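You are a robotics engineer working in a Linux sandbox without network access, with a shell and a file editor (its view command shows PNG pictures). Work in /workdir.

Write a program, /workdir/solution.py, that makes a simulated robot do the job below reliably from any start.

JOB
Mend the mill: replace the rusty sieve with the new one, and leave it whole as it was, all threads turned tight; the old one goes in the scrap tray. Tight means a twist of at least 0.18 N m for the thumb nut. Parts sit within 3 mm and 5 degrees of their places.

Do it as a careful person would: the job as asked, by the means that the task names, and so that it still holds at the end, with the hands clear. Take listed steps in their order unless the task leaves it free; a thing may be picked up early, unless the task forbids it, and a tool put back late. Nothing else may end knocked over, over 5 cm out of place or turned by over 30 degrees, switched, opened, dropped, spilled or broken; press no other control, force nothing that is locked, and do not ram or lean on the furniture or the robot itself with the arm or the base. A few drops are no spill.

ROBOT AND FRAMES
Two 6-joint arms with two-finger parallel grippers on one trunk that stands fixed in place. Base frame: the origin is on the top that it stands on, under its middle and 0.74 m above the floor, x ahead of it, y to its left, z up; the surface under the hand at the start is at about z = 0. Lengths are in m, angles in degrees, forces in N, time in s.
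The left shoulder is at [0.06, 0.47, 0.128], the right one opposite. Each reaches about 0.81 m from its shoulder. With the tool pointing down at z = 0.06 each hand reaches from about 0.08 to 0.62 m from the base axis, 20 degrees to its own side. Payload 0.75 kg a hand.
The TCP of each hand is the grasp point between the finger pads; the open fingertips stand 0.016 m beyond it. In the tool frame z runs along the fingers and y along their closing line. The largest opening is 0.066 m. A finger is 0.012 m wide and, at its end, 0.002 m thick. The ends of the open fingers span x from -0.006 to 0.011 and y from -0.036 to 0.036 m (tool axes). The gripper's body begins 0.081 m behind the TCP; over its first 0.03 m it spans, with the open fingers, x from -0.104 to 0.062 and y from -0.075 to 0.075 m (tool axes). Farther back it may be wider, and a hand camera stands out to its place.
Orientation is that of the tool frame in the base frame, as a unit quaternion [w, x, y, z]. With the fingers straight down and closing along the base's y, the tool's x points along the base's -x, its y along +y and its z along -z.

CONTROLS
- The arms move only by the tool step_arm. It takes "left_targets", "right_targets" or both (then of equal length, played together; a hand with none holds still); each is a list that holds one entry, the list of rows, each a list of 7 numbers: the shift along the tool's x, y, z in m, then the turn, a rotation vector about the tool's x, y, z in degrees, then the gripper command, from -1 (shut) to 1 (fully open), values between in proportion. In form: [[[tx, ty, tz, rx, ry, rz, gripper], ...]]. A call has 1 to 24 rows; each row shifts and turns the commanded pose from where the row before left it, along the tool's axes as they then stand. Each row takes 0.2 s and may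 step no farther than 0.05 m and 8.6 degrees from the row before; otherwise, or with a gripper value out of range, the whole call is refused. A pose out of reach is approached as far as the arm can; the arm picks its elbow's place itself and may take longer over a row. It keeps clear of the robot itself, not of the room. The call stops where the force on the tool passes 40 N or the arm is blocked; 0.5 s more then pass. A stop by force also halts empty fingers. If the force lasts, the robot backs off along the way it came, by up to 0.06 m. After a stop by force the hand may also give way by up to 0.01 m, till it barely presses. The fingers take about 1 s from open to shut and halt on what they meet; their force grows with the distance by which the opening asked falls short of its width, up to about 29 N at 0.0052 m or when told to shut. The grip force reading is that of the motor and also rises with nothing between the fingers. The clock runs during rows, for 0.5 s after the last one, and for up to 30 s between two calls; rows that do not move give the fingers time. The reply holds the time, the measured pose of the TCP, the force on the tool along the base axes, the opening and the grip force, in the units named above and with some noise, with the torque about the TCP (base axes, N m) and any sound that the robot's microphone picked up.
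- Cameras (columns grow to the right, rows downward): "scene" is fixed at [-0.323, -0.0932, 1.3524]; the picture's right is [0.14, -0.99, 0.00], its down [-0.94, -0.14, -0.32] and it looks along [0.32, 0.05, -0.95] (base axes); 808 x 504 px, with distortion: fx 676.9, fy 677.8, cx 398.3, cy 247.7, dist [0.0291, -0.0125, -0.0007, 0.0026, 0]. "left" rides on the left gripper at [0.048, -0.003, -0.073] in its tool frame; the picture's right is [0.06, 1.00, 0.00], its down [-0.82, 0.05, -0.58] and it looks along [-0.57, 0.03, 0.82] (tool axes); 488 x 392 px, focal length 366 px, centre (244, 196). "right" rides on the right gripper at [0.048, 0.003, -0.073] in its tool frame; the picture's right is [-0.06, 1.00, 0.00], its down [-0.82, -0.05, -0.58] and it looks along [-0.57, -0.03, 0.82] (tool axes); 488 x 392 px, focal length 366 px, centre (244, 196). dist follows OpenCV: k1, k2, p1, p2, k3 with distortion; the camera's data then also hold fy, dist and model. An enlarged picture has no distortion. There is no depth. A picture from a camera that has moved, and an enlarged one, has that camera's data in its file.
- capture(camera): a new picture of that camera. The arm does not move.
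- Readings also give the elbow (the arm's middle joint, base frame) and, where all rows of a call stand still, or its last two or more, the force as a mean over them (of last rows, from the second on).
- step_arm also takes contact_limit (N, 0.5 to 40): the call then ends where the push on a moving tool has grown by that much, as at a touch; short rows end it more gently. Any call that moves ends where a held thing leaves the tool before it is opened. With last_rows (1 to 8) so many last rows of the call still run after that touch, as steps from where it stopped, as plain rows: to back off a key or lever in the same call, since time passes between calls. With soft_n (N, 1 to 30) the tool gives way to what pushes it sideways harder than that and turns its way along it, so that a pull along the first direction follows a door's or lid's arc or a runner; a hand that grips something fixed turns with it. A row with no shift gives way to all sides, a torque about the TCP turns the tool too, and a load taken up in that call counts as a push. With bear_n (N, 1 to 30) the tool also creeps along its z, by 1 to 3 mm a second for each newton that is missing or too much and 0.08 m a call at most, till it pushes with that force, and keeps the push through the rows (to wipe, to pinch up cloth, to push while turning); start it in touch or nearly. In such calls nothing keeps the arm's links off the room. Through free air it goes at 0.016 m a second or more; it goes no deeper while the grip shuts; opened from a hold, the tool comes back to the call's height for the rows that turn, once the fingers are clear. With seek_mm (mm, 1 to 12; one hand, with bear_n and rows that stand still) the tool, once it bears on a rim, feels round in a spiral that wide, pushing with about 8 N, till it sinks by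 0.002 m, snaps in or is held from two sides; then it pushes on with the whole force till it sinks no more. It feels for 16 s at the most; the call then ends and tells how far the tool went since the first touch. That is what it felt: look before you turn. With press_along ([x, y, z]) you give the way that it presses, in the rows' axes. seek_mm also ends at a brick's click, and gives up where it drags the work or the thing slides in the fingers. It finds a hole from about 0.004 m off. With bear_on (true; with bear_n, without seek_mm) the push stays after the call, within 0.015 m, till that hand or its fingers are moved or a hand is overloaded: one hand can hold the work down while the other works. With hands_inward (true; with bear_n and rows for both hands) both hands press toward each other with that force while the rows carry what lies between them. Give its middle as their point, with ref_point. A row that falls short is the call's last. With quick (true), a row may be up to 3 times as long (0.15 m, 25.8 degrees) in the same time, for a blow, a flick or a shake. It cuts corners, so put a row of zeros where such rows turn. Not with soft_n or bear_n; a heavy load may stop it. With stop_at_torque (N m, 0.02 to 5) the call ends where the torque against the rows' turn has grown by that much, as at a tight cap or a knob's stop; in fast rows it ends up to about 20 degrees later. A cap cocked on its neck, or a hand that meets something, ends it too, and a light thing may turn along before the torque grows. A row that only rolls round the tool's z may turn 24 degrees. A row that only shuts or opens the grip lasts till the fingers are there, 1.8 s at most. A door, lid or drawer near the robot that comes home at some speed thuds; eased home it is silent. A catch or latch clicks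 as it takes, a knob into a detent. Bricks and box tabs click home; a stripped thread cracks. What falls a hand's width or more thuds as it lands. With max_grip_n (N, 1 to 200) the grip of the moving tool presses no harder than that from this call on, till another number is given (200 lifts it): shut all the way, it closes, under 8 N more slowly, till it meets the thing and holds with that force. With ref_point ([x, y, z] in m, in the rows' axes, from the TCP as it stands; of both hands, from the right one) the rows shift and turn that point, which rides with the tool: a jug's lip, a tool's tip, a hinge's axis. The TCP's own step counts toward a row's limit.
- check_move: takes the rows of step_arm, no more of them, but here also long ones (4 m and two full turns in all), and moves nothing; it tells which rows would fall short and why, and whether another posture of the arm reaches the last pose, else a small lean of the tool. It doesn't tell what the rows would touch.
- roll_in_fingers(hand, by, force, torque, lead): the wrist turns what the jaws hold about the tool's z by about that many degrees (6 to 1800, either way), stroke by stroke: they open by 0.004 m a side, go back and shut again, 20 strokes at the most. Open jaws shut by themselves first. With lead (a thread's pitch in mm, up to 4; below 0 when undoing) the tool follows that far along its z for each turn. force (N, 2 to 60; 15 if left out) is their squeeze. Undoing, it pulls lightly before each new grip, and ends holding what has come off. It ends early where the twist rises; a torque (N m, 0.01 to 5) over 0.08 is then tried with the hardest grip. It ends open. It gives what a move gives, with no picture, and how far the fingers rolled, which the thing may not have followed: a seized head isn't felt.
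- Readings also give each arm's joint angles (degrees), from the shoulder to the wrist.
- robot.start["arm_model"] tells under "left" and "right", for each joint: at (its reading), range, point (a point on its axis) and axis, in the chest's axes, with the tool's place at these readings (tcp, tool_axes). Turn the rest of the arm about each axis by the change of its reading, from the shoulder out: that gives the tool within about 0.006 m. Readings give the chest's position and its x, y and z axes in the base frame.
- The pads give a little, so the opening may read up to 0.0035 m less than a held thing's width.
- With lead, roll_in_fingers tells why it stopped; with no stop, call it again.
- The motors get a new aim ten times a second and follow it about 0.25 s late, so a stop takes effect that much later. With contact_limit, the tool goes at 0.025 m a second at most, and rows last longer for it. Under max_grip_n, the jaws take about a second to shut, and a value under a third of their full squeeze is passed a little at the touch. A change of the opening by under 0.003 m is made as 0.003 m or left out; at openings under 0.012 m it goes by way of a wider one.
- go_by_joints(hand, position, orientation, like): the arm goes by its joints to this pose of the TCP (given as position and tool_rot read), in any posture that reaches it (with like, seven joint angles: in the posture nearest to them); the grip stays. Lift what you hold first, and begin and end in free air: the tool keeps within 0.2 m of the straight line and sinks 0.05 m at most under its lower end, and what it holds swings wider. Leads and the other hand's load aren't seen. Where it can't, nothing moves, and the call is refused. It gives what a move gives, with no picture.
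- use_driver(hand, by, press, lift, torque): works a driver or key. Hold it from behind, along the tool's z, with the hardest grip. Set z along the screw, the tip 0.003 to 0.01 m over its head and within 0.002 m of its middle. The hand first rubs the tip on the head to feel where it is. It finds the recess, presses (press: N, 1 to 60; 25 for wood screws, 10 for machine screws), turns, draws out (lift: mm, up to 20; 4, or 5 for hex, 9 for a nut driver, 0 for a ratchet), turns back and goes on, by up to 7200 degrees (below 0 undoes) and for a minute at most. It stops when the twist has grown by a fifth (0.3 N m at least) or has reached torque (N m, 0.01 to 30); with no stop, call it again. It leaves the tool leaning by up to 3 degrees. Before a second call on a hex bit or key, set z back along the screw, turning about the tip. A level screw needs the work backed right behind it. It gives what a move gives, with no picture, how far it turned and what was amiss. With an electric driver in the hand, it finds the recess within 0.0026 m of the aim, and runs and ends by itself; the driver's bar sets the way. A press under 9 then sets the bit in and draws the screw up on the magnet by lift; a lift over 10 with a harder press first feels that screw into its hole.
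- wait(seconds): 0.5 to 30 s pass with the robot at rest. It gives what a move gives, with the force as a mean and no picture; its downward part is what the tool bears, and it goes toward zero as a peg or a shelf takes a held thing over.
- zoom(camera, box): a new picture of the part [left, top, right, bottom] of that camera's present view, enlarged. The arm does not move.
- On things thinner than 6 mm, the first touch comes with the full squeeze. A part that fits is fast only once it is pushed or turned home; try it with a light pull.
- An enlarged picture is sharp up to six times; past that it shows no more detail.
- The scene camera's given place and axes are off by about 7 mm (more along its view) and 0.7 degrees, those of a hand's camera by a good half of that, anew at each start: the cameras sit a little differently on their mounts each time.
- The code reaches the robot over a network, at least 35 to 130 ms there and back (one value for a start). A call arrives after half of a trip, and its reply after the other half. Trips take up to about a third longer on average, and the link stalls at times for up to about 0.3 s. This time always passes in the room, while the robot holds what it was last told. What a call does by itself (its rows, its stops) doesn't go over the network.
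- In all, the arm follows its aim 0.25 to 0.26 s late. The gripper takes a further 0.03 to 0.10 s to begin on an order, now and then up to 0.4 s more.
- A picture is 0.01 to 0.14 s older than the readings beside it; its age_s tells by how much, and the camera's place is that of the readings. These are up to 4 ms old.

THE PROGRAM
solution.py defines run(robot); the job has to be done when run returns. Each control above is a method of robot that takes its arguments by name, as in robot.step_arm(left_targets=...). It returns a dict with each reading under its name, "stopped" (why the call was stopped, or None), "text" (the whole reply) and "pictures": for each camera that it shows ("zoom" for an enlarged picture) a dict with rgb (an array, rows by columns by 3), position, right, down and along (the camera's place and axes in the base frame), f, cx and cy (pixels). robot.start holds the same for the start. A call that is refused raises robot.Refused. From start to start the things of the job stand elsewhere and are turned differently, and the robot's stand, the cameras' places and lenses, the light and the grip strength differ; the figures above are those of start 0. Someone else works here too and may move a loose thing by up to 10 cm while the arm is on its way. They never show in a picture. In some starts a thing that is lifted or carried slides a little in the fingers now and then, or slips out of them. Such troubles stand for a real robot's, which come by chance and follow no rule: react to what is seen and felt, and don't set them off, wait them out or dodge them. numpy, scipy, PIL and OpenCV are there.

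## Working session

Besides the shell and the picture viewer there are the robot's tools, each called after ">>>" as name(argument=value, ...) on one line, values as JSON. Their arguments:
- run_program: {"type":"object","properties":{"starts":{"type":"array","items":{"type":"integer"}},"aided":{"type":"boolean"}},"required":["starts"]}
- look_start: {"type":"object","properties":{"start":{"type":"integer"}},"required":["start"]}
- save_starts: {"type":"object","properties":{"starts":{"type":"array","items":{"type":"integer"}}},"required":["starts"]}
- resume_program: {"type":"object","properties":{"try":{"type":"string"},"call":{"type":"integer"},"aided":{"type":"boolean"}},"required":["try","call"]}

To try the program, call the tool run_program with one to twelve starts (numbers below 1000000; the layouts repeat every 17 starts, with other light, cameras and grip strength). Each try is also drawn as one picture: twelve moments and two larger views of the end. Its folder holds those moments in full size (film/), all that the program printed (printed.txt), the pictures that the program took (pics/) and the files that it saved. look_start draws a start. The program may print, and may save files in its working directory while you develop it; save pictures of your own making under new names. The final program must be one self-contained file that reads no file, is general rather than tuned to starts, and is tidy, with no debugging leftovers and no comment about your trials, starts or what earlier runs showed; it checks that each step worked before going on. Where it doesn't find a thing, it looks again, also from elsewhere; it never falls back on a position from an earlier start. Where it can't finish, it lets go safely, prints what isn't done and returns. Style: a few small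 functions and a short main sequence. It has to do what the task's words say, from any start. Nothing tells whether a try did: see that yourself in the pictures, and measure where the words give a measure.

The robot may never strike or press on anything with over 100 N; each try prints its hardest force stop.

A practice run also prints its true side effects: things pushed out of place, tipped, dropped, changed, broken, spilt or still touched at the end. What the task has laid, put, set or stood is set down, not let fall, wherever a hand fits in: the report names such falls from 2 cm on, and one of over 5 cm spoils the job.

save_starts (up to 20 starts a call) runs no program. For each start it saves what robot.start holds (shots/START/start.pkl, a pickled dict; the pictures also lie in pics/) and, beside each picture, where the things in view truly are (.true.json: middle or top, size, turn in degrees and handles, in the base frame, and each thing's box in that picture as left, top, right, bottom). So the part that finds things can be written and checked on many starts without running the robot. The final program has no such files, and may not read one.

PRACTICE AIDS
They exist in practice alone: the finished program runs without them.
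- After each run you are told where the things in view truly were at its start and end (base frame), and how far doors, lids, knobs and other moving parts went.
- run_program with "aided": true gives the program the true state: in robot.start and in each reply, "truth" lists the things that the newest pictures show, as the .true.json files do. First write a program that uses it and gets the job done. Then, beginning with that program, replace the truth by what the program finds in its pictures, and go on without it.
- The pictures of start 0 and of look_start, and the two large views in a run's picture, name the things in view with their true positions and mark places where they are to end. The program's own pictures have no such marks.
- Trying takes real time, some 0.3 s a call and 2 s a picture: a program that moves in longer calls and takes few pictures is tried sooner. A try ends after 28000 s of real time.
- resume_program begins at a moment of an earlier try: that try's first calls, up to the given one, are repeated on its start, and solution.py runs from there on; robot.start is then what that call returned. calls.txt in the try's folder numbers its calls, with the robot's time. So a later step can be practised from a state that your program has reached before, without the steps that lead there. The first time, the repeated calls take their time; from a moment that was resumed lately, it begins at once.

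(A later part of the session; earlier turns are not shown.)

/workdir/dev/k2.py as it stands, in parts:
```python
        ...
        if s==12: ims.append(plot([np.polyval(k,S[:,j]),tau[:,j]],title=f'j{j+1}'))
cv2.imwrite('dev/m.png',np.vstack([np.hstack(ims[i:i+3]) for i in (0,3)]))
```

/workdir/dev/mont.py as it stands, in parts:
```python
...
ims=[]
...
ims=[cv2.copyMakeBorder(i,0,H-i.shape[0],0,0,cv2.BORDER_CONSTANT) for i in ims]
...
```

```bash
cd /workdir; cut -c1-260 runs/011_start16/printed.txt | grep -v '^ *$' | sed -n 1,200p
```

```text
cal left [ 0.99  1.38 -3.53] 1.0
cal right [ 0.63 -2.73 -0.23] 0.9916666666666667
mill [209.35  12.09  87.53] [-0.91  3.09  0.01] 0.88 0.87 0.88
mill [220.37  14.29  89.49] [-0.17 -0.57  0.  ] 0.63 0.77 0.76
mill [225.62  16.82  89.27] [-0.24 -0.05 -0.  ] 0.66 0.8 0.65
mill [224.98  16.21  88.57] [-0.21  0.09  0.  ] 0.77 0.83 0.53
offsets [ 0.67  0.18 -0.54 -3.28  0.35  2.28] [224.81  15.82  -1.72] res 0.59
mill [224.67  15.66  -1.67] 0.67
  glide -1.1,-3.6,-27.3|4,2 -1.1,3.1,-11.5|9,6 0.6,0.9,-0.5|9,6 0.8,0.6,0.1|9,6 0.7,0.2,0.8|8,5
mill [224.67  15.62  -1.83] 0.75
28.3 left stroke lag 5.5 p [224.4  16.8  97.8] F [-1.1  4.2  2.5] T [-0.15 -0.06  0.02] w 0.0442 0.0 j7 -14.8 
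   true thumb nut [0.222, 0.012, 0.092] 103.0 0 [0.083, 0.102]
   true food mill bowl [0.21, 0.06, 0.046] -77.0 0 [0.0, 0.091]
mill [224.66  15.69  -1.75] 0.68
33.9 left stroke lag 4.9 p [223.4  17.5  97.8] F [-2.6  5.2  0.8] T [-0.07  0.02  0.01] w 0.0445 0.1 j7 -14.4 
   true thumb nut [0.222, 0.012, 0.093] -78.0 0 [0.083, 0.102]
   true food mill bowl [0.21, 0.06, 0.046] -77.0 0 [0.0, 0.091]
  glide 1.2,-1.8,0.0|5,1 1.2,-0.8,0.3|5,-2 0.1,0.1,1.0|4,-3
mill [224.7   15.45  -1.53] 0.69
41.0 left stroke lag 4.3 p [225.5  15.3  97.8] F [-4.   7.9  0.3] T [ 0.28 -0.04 -0.04] w 0.0442 0.0 j7 -15.0 
   true thumb nut [0.222, 0.012, 0.093] 100.0 0 [0.084, 0.103]
   true food mill bowl [0.21, 0.06, 0.046] -77.0 0 [0.0, 0.091]
mill [224.7   15.2   -1.54] 0.68
46.5 left stroke lag 3.5 p [226.   15.6  97.6] F [-1.   3.8  2. ] T [0.17 0.14 0.04] w 0.0442 0.0 j7 -14.8 
   true thumb nut [0.222, 0.012, 0.094] -81.0 0 [0.084, 0.103]
   true food mill bowl [0.21, 0.059, 0.046] -77.0 0 [0.0, 0.091]
mill [224.75  15.19  -1.58] 0.69
51.9 left stroke lag 3.1 p [225.4  15.7  97.8] F [-2.9  7.1 -2.2] T [-0.27 -0.03  0.05] w 0.0442 0.0 j7 -14.4 
   true thumb nut [0.222, 0.012, 0.095] 97.0 0 [0.085, 0.104]
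   true food mill bowl [0.21, 0.059, 0.046] -77.0 0 [0.0, 0.091]
mill [224.68  15.11  -1.65] 0.7
57.3 left stroke lag 3.6 p [224.9  16.   98.9] F [-7.3 19.3 -3.3] T [-0.31 -0.02  0.02] w 0.0442 0.2 j7 -14.6 
   true thumb nut [0.222, 0.012, 0.095] -84.0 0 [0.086, 0.105]
   true food mill bowl [0.21, 0.059, 0.046] -77.0 0 [0.0, 0.091]
mill [224.84  15.11  -1.69] 0.67
62.8 left stroke lag 3.5 p [225.8  16.2  99.5] F [-3.   6.   1.7] T [ 0.37  0.02 -0.07] w 0.0442 0.1 j7 -14.6 
   true thumb nut [0.223, 0.012, 0.096] 94.0 0 [0.086, 0.105]
   true food mill bowl [0.21, 0.059, 0.046] -77.0 0 [0.0, 0.091]
mill [224.87  14.87  -1.6 ] 0.69
68.2 left stroke lag 3.4 p [225.9  15.1 100. ] F [ 2.2 -4.1  4. ] T [0.25 0.17 0.01] w 0.0442 0.1 j7 -14.4 
   true thumb nut [0.223, 0.012, 0.096] -89.0 0 [0.087, 0.106]
   true food mill bowl [0.21, 0.059, 0.046] -77.0 0 [0.0, 0.091]
mill [224.99  14.95  -1.53] 0.71
74.0 left stroke lag 3.2 p [226.2  16.4 100.4] F [-6.  13.1 -3.1] T [-0.33 -0.07  0.02] w 0.0439 0.1 j7 -14.5 
   true thumb nut [0.223, 0.012, 0.097] 88.0 0 [0.088, 0.107]
   true food mill bowl [0.21, 0.059, 0.046] -77.0 0 [0.0, 0.091]
  glide -1.2,-1.5,0.0|3,-3 -1.1,-0.5,-0.3|3,-3 -0.6,-0.0,-0.5|4,-1
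mill [225.01  15.12  -1.61] 0.7
81.2 left stroke lag 3.6 p [224.8  14.2 101.4] F [-1.7  5.4  1.6] T [ 0.32  0.11 -0.02] w 0.0439 0.0 j7 -14.8 
   true thumb nut [0.223, 0.011, 0.098] -94.0 0 [0.088, 0.107]
   true food mill bowl [0.21, 0.059, 0.046] -77.0 0 [0.0, 0.091]
mill [225.51  14.1   -1.52] 0.7
86.7 left stroke lag 3.0 p [224.8  13.9 101.5] F [ 2.7 -4.4  4.2] T [ 0.3   0.03 -0.03] w 0.0445 0.0 j7 -14.0 
   true thumb nut [0.223, 0.011, 0.098] 83.0 0 [0.089, 0.108]
   true food mill bowl [0.211, 0.058, 0.046] -77.0 0 [0.0, 0.091]
mill [225.77  14.06  -1.66] 0.72
92.2 left stroke lag 2.8 p [224.8  15.1 101.8] F [-3.8 10.9 -1. ] T [-0.05  0.08  0.05] w 0.0442 0.0 j7 -14.4 
   true thumb nut [0.223, 0.011, 0.099] -99.0 0 [0.089, 0.108]
   true food mill bowl [0.211, 0.058, 0.046] -77.0 0 [0.0, 0.091]
mill [225.6   14.02  -1.61] 0.7
97.7 left stroke lag 2.3 p [224.5  14.4 102. ] F [-1.4  2.   1.4] T [0.08 0.13 0.03] w 0.0439 0.0 j7 -14.6 
   true thumb nut [0.223, 0.01, 0.099] 79.0 0 [0.089, 0.108]
   true food mill bowl [0.211, 0.058, 0.046] -77.0 0 [0.0, 0.091]
mill [225.8   14.24  -1.47] 0.67
  glide 0.5,-3.6,-18.4|-7,-6 -1.7,4.7,-5.2|8,6 -0.3,2.0,-0.9|9,4 0.3,0.3,1.0|7,6
106.3 left shut thumb nut p [225.4  11.2 106.6] F [  6.2 -15.7  12.5] T [ 0.36  0.14 -0.04] w 0.0289 32.1 j7 -15.0 
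   true thumb nut [0.223, 0.01, 0.099] 78.0 0 [0.089, 0.108]
  glide 0.0,0.0,28.9|6,12 1.0,-4.2,21.9|-8,-7 -0.6,0.1,5.0|-3,-7 -0.6,-0.1,2.1|-5,-8
   true thumb nut [0.224, 0.011, 0.126] 78.0 1 [0.116, 0.135]
   true food mill bowl [0.211, 0.059, 0.046] -77.0 0 [0.0, 0.091]
120.8 left STOP p [270.3 248.1  17.7] F [ 1.2 -1.9  5.7] T [ 0.23 -0.06  0.  ] w 0.0286 31.9 j7 -38.8 ['stops so far: 1, the hardest at 51 N', 'stopped in row 2 (left hand): the force on the tool passed its limit at 51 N (the readings are from after the stop);
  glide -0.8,2.6,-34.2|7,6 0.4,1.9,-28.7|7,5 0.2,2.0,-22.9|7,5 1.0,0.6,-15.6|6,7 0.2,-0.0,-10.1|6,7 -0.0,-0.1,-8.7|11,25
120.8 left down p [270.3 248.1  17.7] F [ 1.2 -1.9  5.7] T [ 0.23 -0.06  0.  ] w 0.0286 31.9 j7 -38.8 ['stops so far: 1, the hardest at 51 N', 'stopped in row 2 (left hand): the force on the tool passed its limit at 51 N (the readings are from after the stop);
   true thumb nut [0.268, 0.244, 0.036] 77.0 2 [0.026, 0.046]
   true thumb nut [0.267, 0.248, 0.01] 76.0 0 [0.0, 0.019]
mill [225.55  15.13  -1.98] 0.66
  glide -1.7,0.6,-29.1|4,7 -0.1,0.4,-9.2|4,6 -0.0,0.6,-0.0|4,6
133.7 left shut brass collar p [225.7  11.9  85.6] F [0.2 0.7 5.7] T [ 0.08 -0.11 -0.01] w 0.0303 32.0 j7 -15.1 ['stops so far: 1, the hardest at 51 N']
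   true brass collar [0.223, 0.011, 0.076] -77.0 0 [0.07, 0.082]
  glide 0.0,0.0,48.0|3,6 1.1,-2.5,42.0|-9,-8 0.6,-1.1,29.0|-8,-6 0.2,0.3,19.0|-10,-8 0.4,1.0,9.4|-12,-9 0.6,0.4,3.9|-16,-9
   true brass collar [0.234, -0.032, 0.05] -169.0 90 [0.034, 0.066]
   true food mill bowl [0.21, 0.062, 0.046] -76.0 0 [0.0, 0.091]
  glide -2.7,3.2,-36.4|9,25 -2.7,4.6,-33.8|12,28 -2.8,4.4,-30.2|15,29
146.9 left down p [293.2 332.8  37.9] F [-1.4 -2.3 29.3] T [ 0.12  0.52 -0.09] w 0.0292 31.9 j7 -54.6 ['stops so far: 1, the hardest at 51 N']
   true brass collar [0.291, 0.166, 0.01] 96.0 155 [0.0, 0.021]
   true brass collar [0.291, 0.166, 0.01] 96.0 155 [0.0, 0.021]
mill [225.37  14.    -1.79] 0.08
  glide -0.3,0.7,-30.3|4,6 -0.2,2.0,-10.5|4,6 0.3,0.6,0.9|3,6
160.1 left shut paddle crank p [217.    9.5  70.9] F [-9.1 11.2  2.1] T [-0.32 -0.05  0.07] w 0.0 25.0 j7 -29.1 ['stops so far: 1, the hardest at 51 N']
   true paddle crank [0.286, 0.324, 0.048] -103.0 0 [0.0, 0.096]
  glide 0.0,0.0,79.4|2,2 -4.2,-2.1,72.7|-8,-5 -4.3,-3.2,66.3|-14,-6 -0.0,0.6,56.1|-16,-7 0.3,-0.2,48.5|-20,-9 -0.2,0.9,35.7|-19,-8 0.0,-0.4,25.8|-22,-9 -0.4,0.9,12.6|-20,-9 -0.4,0.5,0.9|-21,-9
   true paddle crank [0.286, 0.324, 0.048] -103.0 0 [0.0, 0.096]
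   true food mill bowl [0.204, 0.075, 0.046] -70.0 0 [0.0, 0.091]
  glide -0.9,1.6,-31.5|4,7 0.4,1.2,-25.1|4,8 0.5,1.0,-18.9|3,8 0.1,0.1,-12.7|3,7 0.5,-0.3,-6.6|3,7 0.3,-0.1,0.2|2,7
179.8 left down p [ 29.1 215.2  22.4] F [-2.4 -3.6  7. ] T [ 0.31 -0.11 -0.05] w 0.0 25.2 j7 -2.5 ['stops so far: 1, the hardest at 51 N']
   true paddle crank [0.286, 0.324, 0.048] -103.0 0 [0.0, 0.096]
   true paddle crank [0.286, 0.324, 0.048] -103.0 0 [0.0, 0.096]
mill [218.05  32.2   87.32] [2.05 2.89 0.  ] 0.93 0.89 0.88
mill [226.18  22.28  89.07] [-0.05  0.55 -0.  ] 0.75 0.71 0.78
mill [223.57  22.89  90.  ] [ 0.27 -0.12 -0.  ] 0.69 0.88 0.47
mill [221.99  23.93  89.36] [-0.13  0.06 -0.  ] 0.95 0.84 0.66
offsets [ 0.72 -0.02 -0.74 -3.42  1.76 -2.15] [222.51  24.29  -1.14] res 0.63
  glide 3.3,0.0,-37.9|-3,-2 -0.9,-3.3,-15.4|1,4 -0.6,-0.2,-0.4|3,5
205.1 right shut rusty sieve p [223.9  27.1  58.7] F [1.3 3.8 7.9] T [-0.37  0.03  0.02] w 0.0201 31.9 j7 2.5 ['stops so far: 1, the hardest at 51 N']
   true rusty sieve [0.222, 0.029, 0.048] -60.0 0 [0.036, 0.06]
  glide 0.0,0.0,76.2|3,8 0.6,3.2,71.5|-10,-7 0.2,0.8,57.5|-8,-6 -0.9,-0.4,44.8|-8,-5 -0.4,0.8,40.3|-15,-8 -0.1,0.4,30.4|-17,-8 -0.3,-0.7,17.1|-16,-8 -0.2,-0.7,4.6|-16,-8 -0.1,-0.4,1.4|-17,-7
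   true rusty sieve [0.222, 0.03, 0.123] -61.0 2 [0.109, 0.137]
   true food mill bowl [0.204, 0.074, 0.046] -70.0 0 [0.0, 0.091]
  glide 3.3,-6.2,-32.5|5,5 -0.1,-2.3,-25.4|4,5 -1.1,-0.7,-19.1|4,5 -0.9,0.9,-13.6|4,6 -0.7,0.4,-8.0|5,12 -1.5,-0.9,-7.8|11,25 -1.6,-1.0,-7.6|16,25
225.5 right down p [ 288.1 -233.    26.4] F [ -7.7 -11.2  25. ] T [-0.12  0.05  0.02] w 0.0201 32.0 j7 18.1 ['stops so far: 1, the hardest at 51 N']
   true rusty sieve [0.282, -0.225, 0.041] -100.0 0 [0.028, 0.053]
   true rusty sieve [0.277, -0.226, 0.016] -100.0 0 [0.004, 0.028]
sieve [  71.06 -265.12    1.75] [-0.3   0.15] 1.0 127
sieve [  71.29 -264.69    1.53] [-0.19  0.15] 1.0 124
  glide 2.4,-2.5,-26.4|1,4 0.6,-3.0,-5.8|3,8 -0.5,-0.4,1.1|2,8
241.2 right shut new sieve p [  74.3 -263.7   23.6] F [ 1.7  2.3 10.1] T [-0.48  0.01 -0.04] w 0.0201 31.8 j7 68.3 ['stops so far: 1, the hardest at 51 N']
   true new sieve [0.072, -0.262, 0.012] -103.0 0 [0.0, 0.024]
  glide 2.5,-0.8,-23.1|-1,2 1.3,-2.0,-3.3|3,5 -0.4,-0.4,1.8|2,8
   true new sieve [0.222, 0.029, 0.102] -52.0 0 [0.089, 0.114]
   true rusty sieve [0.277, -0.226, 0.016] -100.0 0 [0.004, 0.028]
   true new sieve [0.222, 0.029, 0.102] -52.0 0 [0.089, 0.114]
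  glide 0.1,-0.3,-13.5|1,8 -0.7,0.0,-7.0|1,4 -0.6,0.2,-2.3|2,5 -0.1,0.3,2.1|1,6
   true new sieve [0.222, 0.029, 0.086] -51.0 1 [0.072, 0.1]
  glide 0.2,0.2,-45.5|1,6 -0.4,0.2,-36.1|2,6 -0.5,-0.1,-28.5|3,7 -0.4,0.4,-19.1|2,6 -0.7,0.3,-10.9|3,6 -0.9,-0.0,-7.8|8,16 -1.2,-0.6,-6.5|14,21
259.5 right in p [224.8  28.1  59.3] F [ 2.5 -0.1 21.2] T [-0.63  0.18 -0.06] w 0.0197 31.9 j7 2.2 ['stops so far: 1, the hardest at 51 N']
   true new sieve [0.222, 0.029, 0.048] -50.0 0 [0.036, 0.06]
   true food mill bowl [0.204, 0.074, 0.046] -70.0 0 [0.0, 0.091]
   true new sieve [0.222, 0.029, 0.048] -50.0 0 [0.036, 0.06]
mill [225.63  33.74  88.65] [-1.24  0.51 -0.  ] 0.97 0.92 0.36
mill [224.83  32.09  -1.42] 0.82
  glide -0.4,-0.2,-26.2|2,7 -0.8,1.0,-4.9|2,7 -0.2,0.5,1.3|2,6
280.7 left shut paddle crank p [ 29.6 216.1  31.5] F [1.9 1.8 3.2] T [-0.3   0.07  0.  ] w 0.0 20.2 j7 -2.1 ['stops so far: 1, the hardest at 51 N']
   true paddle crank [0.286, 0.324, 0.048] -103.0 0 [0.0, 0.096]
  glide 5.1,-5.7,-19.3|-4,-6 -1.6,2.2,-1.2|4,6 -0.9,-0.2,4.3|0,6 -0.7,-0.7,5.1|-1,5 -0.7,-0.8,5.3|-1,4 -0.6,-0.9,5.5|-1,2
   true paddle crank [0.286, 0.324, 0.048] -103.0 0 [0.0, 0.096]
   true rusty sieve [0.277, -0.226, 0.016] -100.0 0 [0.004, 0.028]
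   true new sieve [0.222, 0.029, 0.048] -50.0 0 [0.036, 0.06]
  glide 0.1,-1.6,-10.4|-1,2 0.0,2.4,-7.8|4,7 0.7,1.3,-1.5|2,5 1.0,0.0,1.7|1,10
   true paddle crank [0.286, 0.324, 0.048] -103.0 0 [0.0, 0.096]
  glide 0.7,-0.7,-42.3|1,10 1.0,-0.1,-42.3|11,21 1.1,-0.1,-42.3|19,29
295.5 left in p [223.4  29.3 110. ] F [-1.5  0.2 28.8] T [0.82 0.05 0.03] w 0.0 19.5 j7 -30.1 ['stops so far: 1, the hardest at 51 N']
   true paddle crank [0.286, 0.324, 0.048] -103.0 0 [0.0, 0.096]
   true food mill bowl [0.204, 0.074, 0.046] -70.0 0 [0.0, 0.091]
   true paddle crank [0.286, 0.324, 0.048] -103.0 0 [0.0, 0.096]
mill [224.01  33.3   88.11] [-0.9  -0.34 -0.  ] 1.0 0.81 0.34
mill [224.37  31.9   -1.75] 0.84
309.4 left STOP p [291.8 332.7  34.5] F [-5.4  1.9  4. ] T [-0.05 -0.14 -0.09] w 0.0405 1.0 j7 -55.6 ['stops so far: 2, the hardest at 59 N', 'stopped in row 2 (left hand): the force on the tool passed its limit at 59 N (the readings are from after the stop); 
  glide -2.7,4.9,-29.4|5,7 -1.8,4.2,-17.3|13,36
310.6 left shut brass collar p [292.1 332.9  34.6] F [ 2.1 -0.7  3.7] T [ 0.16  0.49 -0.03] w 0.0313 32.1 j7 -55.6 ['stops so far: 2, the hardest at 59 N']
   true brass collar [0.293, 0.166, 0.006] 98.0 180 [0.0, 0.012]
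  glide -1.4,0.0,-20.2|-3,-7 -1.5,5.7,2.5|1,6 0.1,1.8,9.9|-7,4 0.4,0.4,12.3|-9,4
   true rusty sieve [0.277, -0.226, 0.016] -100.0 0 [0.004, 0.028]
   true new sieve [0.222, 0.029, 0.048] -50.0 0 [0.036, 0.06]
  glide 0.4,-0.7,-3.6|-9,4 0.1,1.0,5.0|-2,4
  glide 0.1,0.4,-8.9|-2,4 0.3,0.7,0.5|2,5
320.5 left in p [224.9  24.4 100.2] F [ 0.7 -4.9  4.9] T [0.3  0.11 0.04] w 0.0313 31.9 j7 -15.7 ['stops so far: 2, the hardest at 59 N']
   true food mill bowl [0.204, 0.074, 0.046] -70.0 0 [0.0, 0.091]
mill [224.55  32.61  88.29] [-0.55 -0.13 -0.  ] 0.78 0.74 0.3
mill [224.66  31.86  -1.85] 0.7
  glide -1.3,1.6,-28.4|4,7 -0.0,1.5,-8.6|4,8 -0.8,1.1,1.0|3,8 -0.8,1.1,1.1|3,14 -0.8,1.1,1.1|3,14 -0.8,0.7,1.1|3,8 -0.7,0.6,1.1|3,9
339.7 left shut thumb nut p [269.  248.5  17.8] F [ 3.9 -6.   9.6] T [ 0.21 -0.02 -0.11] w 0.0286 32.3 j7 -38.3 ['stops so far: 2, the hardest at 59 N']
   true thumb nut [0.266, 0.248, 0.01] 75.0 0 [0.0, 0.019]
  glide 0.2,0.6,-21.7|-2,-5 -1.0,3.5,-0.4|2,6 -0.2,2.1,5.0|-3,10 -0.2,2.0,5.0|-3,10 -0.1,1.8,4.8|-3,9 -2.5,-1.2,5.2|-4,9 -2.6,-1.4,5.2|-4,6
   true thumb nut [0.225, 0.032, 0.099] 75.0 0 [0.089, 0.109]
   true rusty sieve [0.277, -0.226, 0.016] -100.0 0 [0.004, 0.028]
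   true new sieve [0.225, 0.032, 0.048] -47.0 0 [0.036, 0.06]
  glide -2.7,-2.7,-6.2|-4,5 -2.6,-1.6,-6.1|7,18 -2.5,-1.5,-6.1|11,21 -2.4,-1.8,-6.0|15,24
   true thumb nut [0.225, 0.032, 0.099] 75.0 0 [0.089, 0.108]
mill [225.1  35.8  -1.2] 0.25
   true thumb nut [0.221, 0.039, 0.099] 84.0 0 [0.09, 0.109]
  glide 8.9,5.2,0.0|-2,1 8.0,4.5,0.4|-2,5 5.1,0.3,3.7|-5,3 1.3,-1.1,3.8|-5,-2 -0.2,-1.6,3.3|-5,-4 -0.3,-1.3,2.9|-4,-4
mill [229.65  31.2   -1.5 ] 0.75
368.0 left stroke lag -2.7 p [226.5  35.1 100.1] F [-3.  10.  -1.6] T [-0.15  0.04 -0.03] w 0.0442 0.2 j7 163.7 ['stops so far: 2, the hardest at 59 N']
   true thumb nut [0.227, 0.029, 0.098] -94.0 0 [0.089, 0.108]
   true food mill bowl [0.202, 0.071, 0.046] -60.0 0 [0.0, 0.091]
  glide 3.1,-3.9,0.0|-3,-2 1.9,-0.7,0.8|-3,-4 1.3,1.3,0.6|-3,-4 -0.3,0.7,0.6|-3,-0 -0.7,0.5,0.7|-3,0 -0.7,0.4,0.8|-3,3
mill [229.64  31.23  -1.84] 0.71
378.8 left stroke lag -5.3 p [229.4  32.8  96.8] F [-1.4  2.3  0.7] T [0.11 0.08 0.03] w 0.0445 0.0 j7 162.6 ['stops so far: 2, the hardest at 59 N']
   true thumb nut [0.227, 0.029, 0.098] 86.0 0 [0.088, 0.107]
   true food mill bowl [0.202, 0.071, 0.046] -60.0 0 [0.0, 0.091]
  glide 0.2,-1.6,0.0|-5,1 0.4,-1.9,-0.1|-5,-0 -0.2,-0.1,-1.6|-4,-4
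mill [229.84  30.95  -1.77] 0.73
386.1 left stroke lag -3.3 p [230.3  29.8  98.1] F [-2.3  1.7  1.9] T [ 0.32  0.04 -0.07] w 0.0442 0.0 j7 162.4 ['stops so far: 2, the hardest at 59 N']
   true thumb nut [0.227, 0.028, 0.097] -93.0 0 [0.088, 0.107]
   true food mill bowl [0.202, 0.071, 0.046] -60.0 0 [0.0, 0.091]
mill [229.87  30.77  -1.58] 0.72
391.6 left stroke lag -3.5 p [229.7  30.2  97.4] F [ 0.7 -1.1  3.1] T [0.12 0.15 0.  ] w 0.0442 0.0 j7 163.1 ['stops so far: 2, the hardest at 59 N']
   true thumb nut [0.227, 0.028, 0.096] 90.0 0 [0.087, 0.106]
   true food mill bowl [0.202, 0.07, 0.046] -60.0 0 [0.0, 0.091]
mill [229.88  30.87  -1.63] 0.72
397.1 left stroke lag -3.4 p [230.1  30.9  96.8] F [-3.8  8.6  0. ] T [0.17 0.18 0.01] w 0.0442 0.0 j7 162.8 ['stops so far: 2, the hardest at 59 N']
   true thumb nut [0.227, 0.028, 0.096] -88.0 0 [0.086, 0.105]
   true food mill bowl [0.202, 0.07, 0.046] -60.0 0 [0.0, 0.091]
mill [230.25  30.87  -1.72] 0.73
402.5 left stroke lag -4.5 p [230.8  29.8  95.1] F [ 3.9 -9.6  4.6] T [0.23 0.21 0.01] w 0.0445 0.1 j7 162.8 ['stops so far: 2, the hardest at 59 N']
   true thumb nut [0.228, 0.028, 0.095] 94.0 0 [0.086, 0.105]
   true food mill bowl [0.202, 0.07, 0.046] -60.0 0 [0.0, 0.091]
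mill [230.27  30.64  -1.75] 0.72
407.9 left stroke lag -4.1 p [229.9  30.5  94.9] F [-6.4 14.5 -3.4] T [-0.17 -0.18 -0.02] w 0.0442 0.1 j7 162.4 ['stops so far: 2, the hardest at 59 N']
   true thumb nut [0.228, 0.028, 0.095] -84.0 0 [0.085, 0.104]
```

View /workdir/start0/pics/000_scene.png

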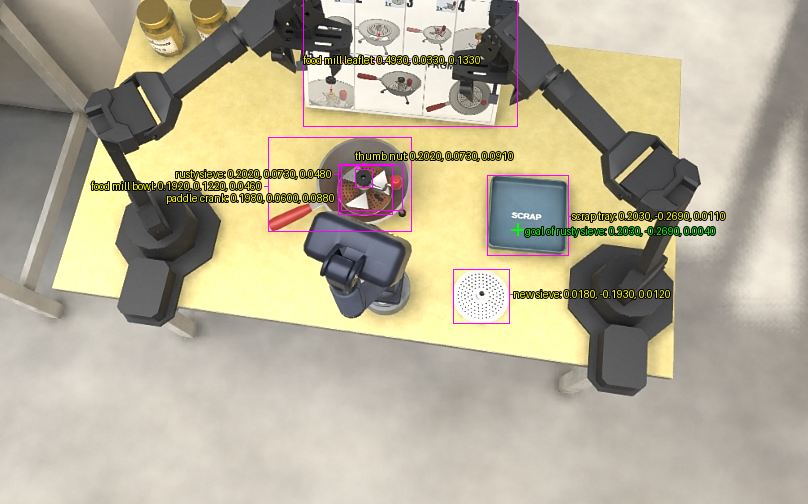

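```bash
cd /workdir; for s in 12 13 3 4 7; do echo == $s; grep -E 'shut|STOP| in p| down |offsets|cal ' runs/011_start$s/printed.txt | sed -e "s/\['stops so far.*//" | cut -c1-150; done
```

```text
== 12
cal left [-2.43 -2.71  4.42] 1.0
cal right [ 0.11  6.2  -1.5 ] 1.0
offsets [-0.18  0.01 -0.52  0.29  1.73  0.71] [157.22  59.07  -1.24] res 1.07
97.7 left shut thumb nut p [157.4  52.6 109.5] F [ 0.8 -0.6  7. ] T [ 0.14 -0.1  -0.01] w 0.0295 31.9 j7 -12.6 
110.7 left down p [271.3 244.   18.1] F [ 0.6 -1.2 37.7] T [0.78 0.86 0.  ] w 0.0286 32.2 j7 -41.2 
123.1 left shut brass collar p [157.2  50.9  84.7] F [ 0.6 -4.5  7.1] T [ 0.28 -0.04  0.02] w 0.0291 31.8 j7 -11.2 
135.8 left down p [292.5 334.4  38.5] F [-5.2  0.6 31.5] T [0.25 0.69 0.16] w 0.0291 31.7 j7 -58.6 
148.8 left shut paddle crank p [154.5  52.9  70.6] F [ 0.  -2.7  5.7] T [ 0.34 -0.15 -0.02] w 0.0189 31.6 j7 -33.7 
171.2 left down p [ 28.7 216.8  21.5] F [ 0.7 -9.1 18.2] T [-0.18  0.06  0.01] w 0.0188 32.4 j7 -13.7 
offsets [ 0.13 -4.21  7.95 -0.24 -4.22  1.52] [165.99  42.59   0.54] res 2.8
196.6 right shut rusty sieve p [165.6  44.9  61.3] F [-0.2 -5.5  8.9] T [0.43 0.03 0.03] w 0.0 24.0 j7 -3.2 
214.3 right down p [ 334.  -211.    21.4] F [2.5 1.5 5.8] T [-0.16  0.28 -0.07] w 0.0 24.0 j7 17.3 
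229.1 right shut new sieve p [ 114.6 -248.2   24.6] F [-0.8 -4.   1.9] T [ 0.3  -0.05  0.09] w 0.0 24.9 j7 76.1 
248.4 right in p [167.   45.8  56.1] F [2.1 4.  5.9] T [-0.29 -0.04  0.03] w 0.0 24.7 j7 -2.6 
267.2 left shut paddle crank p [ 28.8 217.4  33.5] F [ 1.1 -1.9 10.5] T [ 0.46  0.07 -0.01] w 0.0188 31.8 j7 -13.7 
282.2 left in p [153.8  49.7 110.5] F [ -0.3 -16.8  27.8] T [ 0.78  0.29 -0.02] w 0.019 31.4 j7 -33.7 
294.8 left STOP p [290.7 338.7  35.7] F [-5.5  2.9 -5.6] T [-0.24 -0.3   0.06] w 0.0398 0.2 j7 -59.5 
295.8 left shut brass collar p [290.9 338.7  35.8] F [ 1.1 -0.9  0. ] T [0.09 0.3  0.07] w 0.0309 32.0 j7 -59.4 
303.8 left in p [154.8  49.  129.4] F [  1.7 -19.4  15. ] T [-0.52 -0.12  0.07] w 0.0307 31.7 j7 -11.9 
321.1 left shut thumb nut p [264.9 246.6  18. ] F [ 2.1 -3.9 10.6] T [0.35 0.37 0.04] w 0.0286 31.6 j7 -41.4 
== 13
cal left [ 3.9  -2.96 -7.77] 1.0
cal right [ 1.77 -2.29  9.43] 1.0
offsets [ 0.27 -0.1  -0.29 -0.86 -0.45  1.5 ] [228.15  63.98  -1.81] res 1.1
108.1 left shut thumb nut p [230.8  58.3 104.5] F [ 3.5 -7.2  6.7] T [ 0.3   0.05 -0.04] w 0.0287 33.3 j7 -13.9 
121.4 left STOP p [272.2 248.2  18.1] F [ 1.4 -1.9  5.2] T [ 0.18  0.17 -0.06] w 0.0284 33.3 j7 -34.9 
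121.4 left down p [272.2 248.2  18.1] F [ 1.4 -1.9  5.2] T [ 0.18  0.17 -0.06] w 0.0284 33.3 j7 -34.9 
136.7 left shut brass collar p [230.3  57.6  82.8] F [-5.8 13.6  0.4] T [-0.23 -0.2   0.  ] w 0.029 32.7 j7 -13.4 
149.4 left down p [293.9 333.6  38.4] F [-7.1  4.3 38.5] T [0.09 0.59 0.08] w 0.029 33.0 j7 -50.9 
160.1 left shut paddle crank p [232.9  56.  126.6] F [ 2.8 -2.7  6.3] T [0.2  0.17 0.  ] w 0.0 25.8 j7 -31.9 
171.9 left down p [ 28.2 211.3  78.1] F [ 0.8 -2.3  6. ] T [ 0.3  -0.1  -0.08] w 0.0 25.2 j7 -3.9 
offsets [ 0.35 -0.11  0.19 -2.09  0.94 -5.27] [227.4   59.31  -1.07] res 0.67
197.9 right shut rusty sieve p [227.6  62.7  60.3] F [ 4.5 15.3 12.3] T [-0.56 -0.01  0.07] w 0.0191 32.8 j7 4.8 
218.0 right STOP p [ 233.6 -262.2   25.5] F [-3.1 -3.5  3.1] T [ 0.03 -0.26 -0.03] w 0.0191 33.0 j7 35.9 
218.0 right down p [ 233.6 -262.2   25.5] F [-3.1 -3.5  3.1] T [ 0.03 -0.26 -0.03] w 0.0191 33.0 j7 35.9 
232.6 right shut new sieve p [  46.3 -166.4   27.2] F [-0.8 -1.4  7.8] T [0.14 0.13 0.  ] w 0.0198 32.2 j7 96.8 
251.8 right in p [228.5  64.2  60.8] F [-1.   4.3 17.7] T [-0.73 -0.05 -0.16] w 0.0195 31.9 j7 3.8 
274.2 left shut paddle crank p [ 30.5 217.5  30.8] F [-1.8 -3.8  1.1] T [-0.02 -0.05 -0.02] w 0.0 25.9 j7 -5.4 
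277.6 left in p [227.5  59.5 173.1] F [-5.4 13.6 -6.2] T [-0.2  -0.14  0.02] w 0.0 25.6 j7 -31.7 
290.2 left shut brass collar p [298.2 326.6  64.7] F [0.1 1.9 3.4] T [-0.09 -0.02 -0.04] w 0.0 25.9 j7 -51.0 
293.7 left in p [232.3  41.2 209.3] F [-5.5 14.5 -6.7] T [-0.11  0.03 -0.02] w 0.0 25.4 j7 -11.7 
306.6 left shut thumb nut p [281.  236.6  66.8] F [ 2.2 -1.5  6. ] T [0.15 0.23 0.02] w 0.0 24.8 j7 -33.6 
== 3
cal left [-7.36  0.34  8.14] 0.9583333333333334
cal right [-4.17  1.42  2.79] 1.0
offsets [-0.2  -0.35 -0.07  1.49 -0.07  3.28] [191.2   34.06  -2.06] res 0.91
102.5 left shut thumb nut p [190.7  28.8 106.9] F [-3.   6.2  0. ] T [ 0.01 -0.03  0.  ] w 0.0306 33.0 j7 -15.4 
116.9 left STOP p [270.6 245.8  17.9] F [-5.4  6.  -0.3] T [-0.34 -0.21  0.02] w 0.0306 32.8 j7 -40.8 
116.9 left down p [270.6 245.8  17.9] F [-5.4  6.  -0.3] T [-0.34 -0.21  0.02] w 0.0306 32.8 j7 -40.8 
131.4 left shut brass collar p [190.6  28.6  84.8] F [-1.2  1.6  5.7] T [ 0.03 -0.03 -0.1 ] w 0.0291 33.3 j7 -14.9 
145.7 left down p [293.6 335.2  38.1] F [-1.8 -0.1 32.6] T [0.33 0.53 0.05] w 0.0291 32.8 j7 -58.6 
159.2 left shut paddle crank p [188.4  31.4  71.8] F [ 1.2 -1.8  6. ] T [ 0.14  0.14 -0.03] w 0.0189 33.0 j7 -42.2 
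184.1 left down p [ 31.  219.3  21.5] F [-0.7  5.  19.7] T [-0.51  0.14  0.04] w 0.0189 33.0 j7 -19.3 
offsets [-0.67  0.09 -0.61  2.34 -1.75 -1.31] [199.59  40.74  -1.15] res 0.63
211.5 right shut rusty sieve p [200.2  43.9  57. ] F [2.9 9.8 8.8] T [-0.48  0.2  -0.02] w 0.0075 33.0 j7 0.5 
222.3 right STOP p [ 226.6 -173.5   55.4] F [-1.3 -1.5 -6.3] T [ 0.26 -0.13  0.02] w 0.0 26.2 j7 45.1 
224.6 right down p [ 225.9 -173.6   54.4] F [5.7 5.5 8.3] T [0.16 0.17 0.11] w 0.0 26.3 j7 43.1 
241.1 right shut new sieve p [  21.8 -197.6   24.7] F [-1.6  0.2  8.1] T [-0.13 -0.08 -0.03] w 0.0189 33.3 j7 99.6 
263.6 right in p [200.4  44.2  53.3] F [0.8 4.3 3.9] T [-0.33  0.12 -0.03] w 0.0189 33.2 j7 0.6 
286.8 left shut paddle crank p [ 28.1 218.4  31. ] F [2.6 5.5 1.2] T [-0.36 -0.02 -0.08] w 0.006 33.1 j7 -18.6 
288.4 left STOP p [ 28.2 223.6  47.9] F [ 1.4  1.8 -1.5] T [-0.33  0.12  0.02] w 0.0 25.8 j7 -18.5 
303.1 left in p [188.1  32.7  65.2] F [-0.1 -2.2  4.6] T [0.41 0.09 0.  ] w 0.0 26.1 j7 -42.7 
317.3 left STOP p [292.  335.4  34.8] F [-4.1  1.5  3.6] T [-0.1  -0.08 -0.1 ] w 0.0402 1.1 j7 -57.8 
318.5 left shut brass collar p [292.2 335.4  35. ] F [-1.1 -0.1  0.2] T [-0.03  0.    0.  ] w 0.0312 33.2 j7 -57.8 
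332.7 left in p [190.9  26.6 100. ] F [ 0.8 -1.8  3.8] T [0.37 0.13 0.04] w 0.0309 33.3 j7 -14.4 
347.3 left shut thumb nut p [268.1 247.3  17.6] F [-2.3  2.7 10.3] T [-0.2   0.15  0.01] w 0.0306 33.2 j7 -41.1 
== 4
cal left [-2.65 -1.19  5.96] 1.0
cal right [ 1.88  1.61 -3.24] 0.9916666666666667
offsets [ 0.33 -0.02 -0.12 -2.57  0.76 -4.51] [214.7   71.11  -1.62] res 0.79
99.5 left shut thumb nut p [215.5  66.1 106. ] F [-6.2 12.5  0.8] T [-0.23 -0.23  0.01] w 0.0307 32.9 j7 -7.6 
112.1 left STOP p [270.5 245.8  17.6] F [ 2.1 -0.5  5.7] T [ 0.03  0.17 -0.08] w 0.0307 33.1 j7 -30.2 
112.1 left down p [270.5 245.8  17.6] F [ 2.1 -0.5  5.7] T [ 0.03  0.17 -0.08] w 0.0307 33.1 j7 -30.2 
123.6 left shut brass collar p [215.3  65.9  86.1] F [-2.6  8.4  2. ] T [-0.29 -0.01 -0.01] w 0.0291 32.9 j7 -7.6 
136.2 left down p [293.2 332.7  39.4] F [-2.2 -3.1 27.9] T [ 0.07  0.33 -0.07] w 0.0291 33.1 j7 -46.8 
149.0 left shut paddle crank p [212.3  68.5  70. ] F [-2.5  8.9 -0.1] T [-0.46 -0.08  0.  ] w 0.0189 32.5 j7 -34.6 
171.5 left down p [ 28.1 215.5  21.2] F [-4.3 -7.3 16.2] T [-0.34 -0.16 -0.08] w 0.0189 33.8 j7 -6.9 
offsets [ 0.28 -0.21 -0.08 -1.39  1.35 -1.06] [210.09  68.91  -1.33] res 0.44
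197.1 right shut rusty sieve p [210.6  71.2  57.1] F [-2.  -6.2  2.6] T [ 0.31 -0.11 -0.05] w 0.0074 33.3 j7 0.6 
207.5 right STOP p [210.7  42.9  91.4] F [ -6.7 -22.   -9.3] T [ 0.22 -0.09  0.09] w 0.0077 33.3 j7 5.0 
212.1 right down p [ 235.4 -218.5   55.6] F [-6.2  1.2 13.8] T [ 0.5  -0.23  0.  ] w 0.0077 33.2 j7 36.5 
227.0 right shut new sieve p [  21.4 -237.6   24.1] F [0.9 1.4 5. ] T [-0.06  0.03 -0.05] w 0.0201 33.2 j7 102.1 
246.8 right in p [211.3  72.5  53.9] F [1.2 4.4 5.1] T [-0.48  0.08 -0.03] w 0.0201 33.9 j7 0.9 
266.7 left shut paddle crank p [ 29.3 217.4  32.3] F [-0.1  0.1  6.1] T [ 0.08 -0.01  0.02] w 0.0062 32.8 j7 -7.0 
275.8 left STOP p [214.4  68.4 115.5] F [-2.   5.7 -3. ] T [-0.29 -0.08  0.05] w 0.0 25.9 j7 -34.8 
282.3 left in p [214.2  67.7  67.6] F [ 1.6 -2.2  4.8] T [ 0.28  0.06 -0.02] w 0.0 25.3 j7 -34.9 
295.8 left STOP p [291.5 333.   34.3] F [ 0.1 -0.5  9.6] T [ 0.06  0.13 -0.13] w 0.04 1.8 j7 -47.2 
297.0 left shut brass collar p [291.6 332.8  34.7] F [-4.5  0.6  1.8] T [-0.08 -0.13 -0.02] w 0.0295 33.2 j7 -47.1 
310.5 left in p [215.6  62.5  98.7] F [-0.2 -2.4  4.6] T [0.31 0.04 0.02] w 0.0295 33.3 j7 -8.1 
326.9 left shut thumb nut p [271.7 248.3  17.5] F [-5.7  9.1  3.6] T [-0.21 -0.2   0.04] w 0.0307 33.2 j7 -30.2 
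== 7
cal left [-0.51  6.74 -1.3 ] 1.0
cal right [ 0.33 -5.64  3.57] 1.0
offsets [ 0.43 -0.08  0.43 -1.72  0.03  0.76] [182.22  28.63  -2.3 ] res 0.85
100.0 left shut thumb nut p [183.2  22.3 107.4] F [-5.6 16.  -0.7] T [-0.3  -0.16  0.  ] w 0.0307 25.9 j7 -12.7 
114.4 left STOP p [270.1 244.5  16.2] F [ 1.6 -0.3  6.8] T [0.08 0.22 0.05] w 0.0307 26.0 j7 -40.9 
114.4 left down p [270.1 244.5  16.2] F [ 1.6 -0.3  6.8] T [0.08 0.22 0.05] w 0.0307 26.0 j7 -40.9 
127.8 left shut brass collar p [182.7  23.6  83.7] F [-2.3  3.8  4.3] T [-0.18 -0.13 -0.02] w 0.031 25.8 j7 -13.2 
141.2 left down p [291.8 334.2  36.9] F [-9.1  3.  33.8] T [ 0.19  0.54 -0.03] w 0.0293 25.9 j7 -57.3 
157.5 left shut paddle crank p [180.7  24.3  68.3] F [-1.7  8.   1.5] T [ 0.14  0.26 -0.04] w 0.019 26.0 j7 -47.1 
178.2 left down p [ 27.6 215.   20.5] F [-3.1 -5.8 26.8] T [-0.08  0.18  0.08] w 0.019 26.0 j7 -24.2 
offsets [ 0.47  0.06 -0.22 -2.21  0.76 -0.16] [185.47  24.65  -1.27] res 0.55
205.4 right shut rusty sieve p [185.5  28.1  55.2] F [ -5.4 -12.2   2.9] T [ 0.33 -0.06 -0.08] w 0.0076 26.1 j7 -0.8 
215.7 right STOP p [ 214.6 -263.2   64. ] F [-1.6  0.1  3. ] T [-0.07 -0.62 -0.07] w 0.0092 25.9 j7 22.5 
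217.7 right down p [ 214.8 -263.3   63.8] F [-7.9 -5.1 29.6] T [-0.45 -0.48  0.2 ] w 0.0094 26.2 j7 22.7 
232.3 right shut new sieve p [  24.  -231.6   24.7] F [ 0.8  2.5 10.5] T [-0.3   0.06  0.04] w 0.0203 26.2 j7 78.9 
247.0 right in p [185.6  27.8  53.5] F [0.3 2.8 4.2] T [-0.38  0.02  0.02] w 0.0203 25.5 j7 -0.7 
270.2 left shut paddle crank p [ 29.5 216.3  28. ] F [2.3 6.1 0.4] T [-0.06  0.1   0.01] w 0.0 20.6 j7 -25.2 
288.0 left in p [180.   24.5  64.2] F [-0.1 -3.2  5.8] T [ 0.3  -0.01  0.  ] w 0.0 19.9 j7 -47.7 
302.6 left STOP p [292.3 336.7  32.9] F [ 1.7 -0.9  6.6] T [-0.05 -0.03 -0.09] w 0.0406 0.8 j7 -58.3 
303.6 left shut brass collar p [292.1 336.7  32.9] F [-2.3 -0.4  1.6] T [-0.11 -0.16 -0.04] w 0.0312 25.8 j7 -58.3 
313.2 left in p [182.7  20.8  97.9] F [ 0.6 -3.2  4.5] T [ 0.36 -0.02 -0.03] w 0.0312 26.2 j7 -12.8 
328.4 left shut thumb nut p [269.5 247.2  17.5] F [0.  0.2 7.8] T [ 0.04  0.1  -0.01] w 0.0307 25.8 j7 -40.5 
```

```bash
cd /workdir; cat dev/mont.py; cat > dev/tags.py <<'E'
import sys,pickle,cv2,numpy as np
# usage: tags.py run cols scale idx/tag...
L=pickle.load(open('runs/%s/log.pkl'%sys.argv[1],'rb'))
if len(sys.argv)==2:
    print(' | '.join('%d %s'%(i,e['tag']) for i,e in enumerate(L))); sys.exit()
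cols=int(sys.argv[2]); k=float(sys.argv[3]); ims=[]
for a in sys.argv[4:]:
    idx=[int(a)] if a.lstrip('-').isdigit() else range(*map(int,a.split(':'))) if ':' in a else [i for i,e in enumerate(L) if a in e['tag']]
    for i in idx:
        im=cv2.resize(L[i]['pic']['rgb'][:,:,::-1],(int(488*k),int(392*k)),interpolation=cv2.INTER_AREA if k<1 else cv2.INTER_CUBIC); cv2.putText(im,'%d %s'%(i,L[i]['tag']),(3,14),0,0.5,(0,255,0),1); ims.append(im)
while len(ims)%cols: ims.append(0*ims[0])
cv2.imwrite('dev/m.png',np.vstack([np.hstack(ims[i:i+cols]) for i in range(0,len(ims),cols)]))
E
python3 dev/tags.py 011_start16; python3 dev/tags.py 011_start13
```

```text
import sys, cv2, numpy as np, os
# usage: mont.py out cols width files...
out,cols,w=sys.argv[1],int(sys.argv[2]),int(sys.argv[3])
ims=[]
for f in sys.argv[4:]:
    im=cv2.imread(f); h=int(round(im.shape[0]*w/im.shape[1]))
    im=cv2.resize(im,(w,h),interpolation=cv2.INTER_AREA if w<im.shape[1] else cv2.INTER_CUBIC)
    t=f.replace('runs/','').replace('pics/','').replace('.png','').replace('start','s')
    cv2.putText(im,t[-34:],(3,12),0,0.4,(0,0,255),1); ims.append(im)
H=max(i.shape[0] for i in ims)
ims=[cv2.copyMakeBorder(i,0,H-i.shape[0],0,0,cv2.BORDER_CONSTANT) for i in ims]
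while len(ims)%cols: ims.append(np.zeros_like(ims[0]))
cv2.imwrite(out,np.vstack([np.hstack(ims[i:i+cols]) for i in range(0,len(ims),cols)]))
0 tips | 1 tips | 2 mill | 3 mill | 4 mill | 5 mill | 6 mill | 7 mill | 8 mill | 9 mill | 10 mill | 11 mill | 12 mill | 13 mill | 14 mill | 15 mill | 16 mill | 17 mill | 18 mill | 19 mill | 20 mill | 21 pre thumb nut | 22 at thumb nut | 23 shut thumb nut | 24 held thumb nut | 25 held thumb nut | 26 held thumb nut | 27 let thumb nut | 28 lie thumb nut | 29 lie thumb nut | 30 mill | 31 pre brass collar | 32 at brass collar | 33 shut brass collar | 34 held brass collar | 35 held brass collar | 36 held brass collar | 37 let brass collar | 38 lie brass collar | 39 lie brass collar | 40 mill | 41 pre paddle crank | 42 at paddle crank | 43 shut paddle crank | 44 held paddle crank | 45 held paddle crank | 46 held paddle crank | 47 let paddle crank | 48 lie paddle crank | 49 lie paddle crank | 50 mill | 51 mill | 52 mill | 53 mill | 54 pre rusty sieve | 55 at rusty sieve | 56 shut rusty sieve | 57 held rusty sieve | 58 held rusty sieve | 59 held rusty sieve | 60 let rusty sieve | 61 lie rusty sieve | 62 lie rusty sieve | 63 sieve | 64 sieve | 65 pre new sieve | 66 at new sieve | 67 shut new sieve | 68 held new sieve | 69 held new sieve | 70 hover new sieve | 71 enter new sieve | 72 in new sieve | 73 on new sieve | 74 mill | 75 mill | 76 lie paddle crank | 77 pre paddle crank | 78 at paddle crank | 79 shut paddle crank | 80 held paddle crank | 81 hover paddle crank | 82 enter paddle crank | 83 in paddle crank | 84 on paddle crank | 85 mill | 86 mill | 87 lie brass collar | 88 pre brass collar | 89 at brass collar | 90 shut brass collar | 91 held brass collar | 92 hover brass collar | 93 enter brass collar | 94 in brass collar | 95 on brass collar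 | 96 mill | 97 mill | 98 lie thumb nut | 99 pre thumb nut | 100 at thumb nut | 101 shut thumb nut | 102 held thumb nut | 103 hover thumb nut | 104 enter thumb nut | 105 mill | 106 mill | 107 mill | 108 mill | 109 mill | 110 mill | 111 mill | 112 mill | 113 mill | 114 mill | 115 mill
0 tips | 1 tips | 2 mill | 3 mill | 4 mill | 5 mill | 6 mill | 7 mill | 8 mill | 9 mill | 10 mill | 11 mill | 12 mill | 13 mill | 14 mill | 15 mill | 16 mill | 17 mill | 18 mill | 19 mill | 20 mill | 21 pre thumb nut | 22 at thumb nut | 23 shut thumb nut | 24 held thumb nut | 25 held thumb nut | 26 held thumb nut | 27 let thumb nut | 28 lie thumb nut | 29 lie thumb nut | 30 mill | 31 pre brass collar | 32 at brass collar | 33 shut brass collar | 34 held brass collar | 35 held brass collar | 36 held brass collar | 37 let brass collar | 38 lie brass collar | 39 lie brass collar | 40 mill | 41 pre paddle crank | 42 at paddle crank | 43 shut paddle crank | 44 held paddle crank | 45 held paddle crank | 46 held paddle crank | 47 let paddle crank | 48 lie paddle crank | 49 lie paddle crank | 50 mill | 51 mill | 52 mill | 53 mill | 54 pre rusty sieve | 55 at rusty sieve | 56 shut rusty sieve | 57 held rusty sieve | 58 held rusty sieve | 59 held rusty sieve | 60 let rusty sieve | 61 lie rusty sieve | 62 lie rusty sieve | 63 sieve | 64 sieve | 65 pre new sieve | 66 at new sieve | 67 shut new sieve | 68 held new sieve | 69 held new sieve | 70 hover new sieve | 71 enter new sieve | 72 in new sieve | 73 on new sieve | 74 mill | 75 mill | 76 lie paddle crank | 77 pre paddle crank | 78 at paddle crank | 79 shut paddle crank | 80 held paddle crank | 81 hover paddle crank | 82 enter paddle crank | 83 in paddle crank | 84 on paddle crank | 85 mill | 86 mill | 87 lie brass collar | 88 pre brass collar | 89 at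 brass collar | 90 shut brass collar | 91 held brass collar | 92 hover brass collar | 93 enter brass collar | 94 in brass collar | 95 on brass collar | 96 mill | 97 mill | 98 lie thumb nut | 99 pre thumb nut | 100 at thumb nut | 101 shut thumb nut | 102 held thumb nut | 103 hover thumb nut | 104 enter thumb nut | 105 mill | 106 mill | 107 mill | 108 mill | 109 mill | 110 mill | 111 mill | 112 mill | 113 mill | 114 mill | 115 mill
```

```bash
cd /workdir; python3 dev/tags.py 011_start4 3 1 22 23 24 32 33 34 42 43 44
```

```text
(no output)
```

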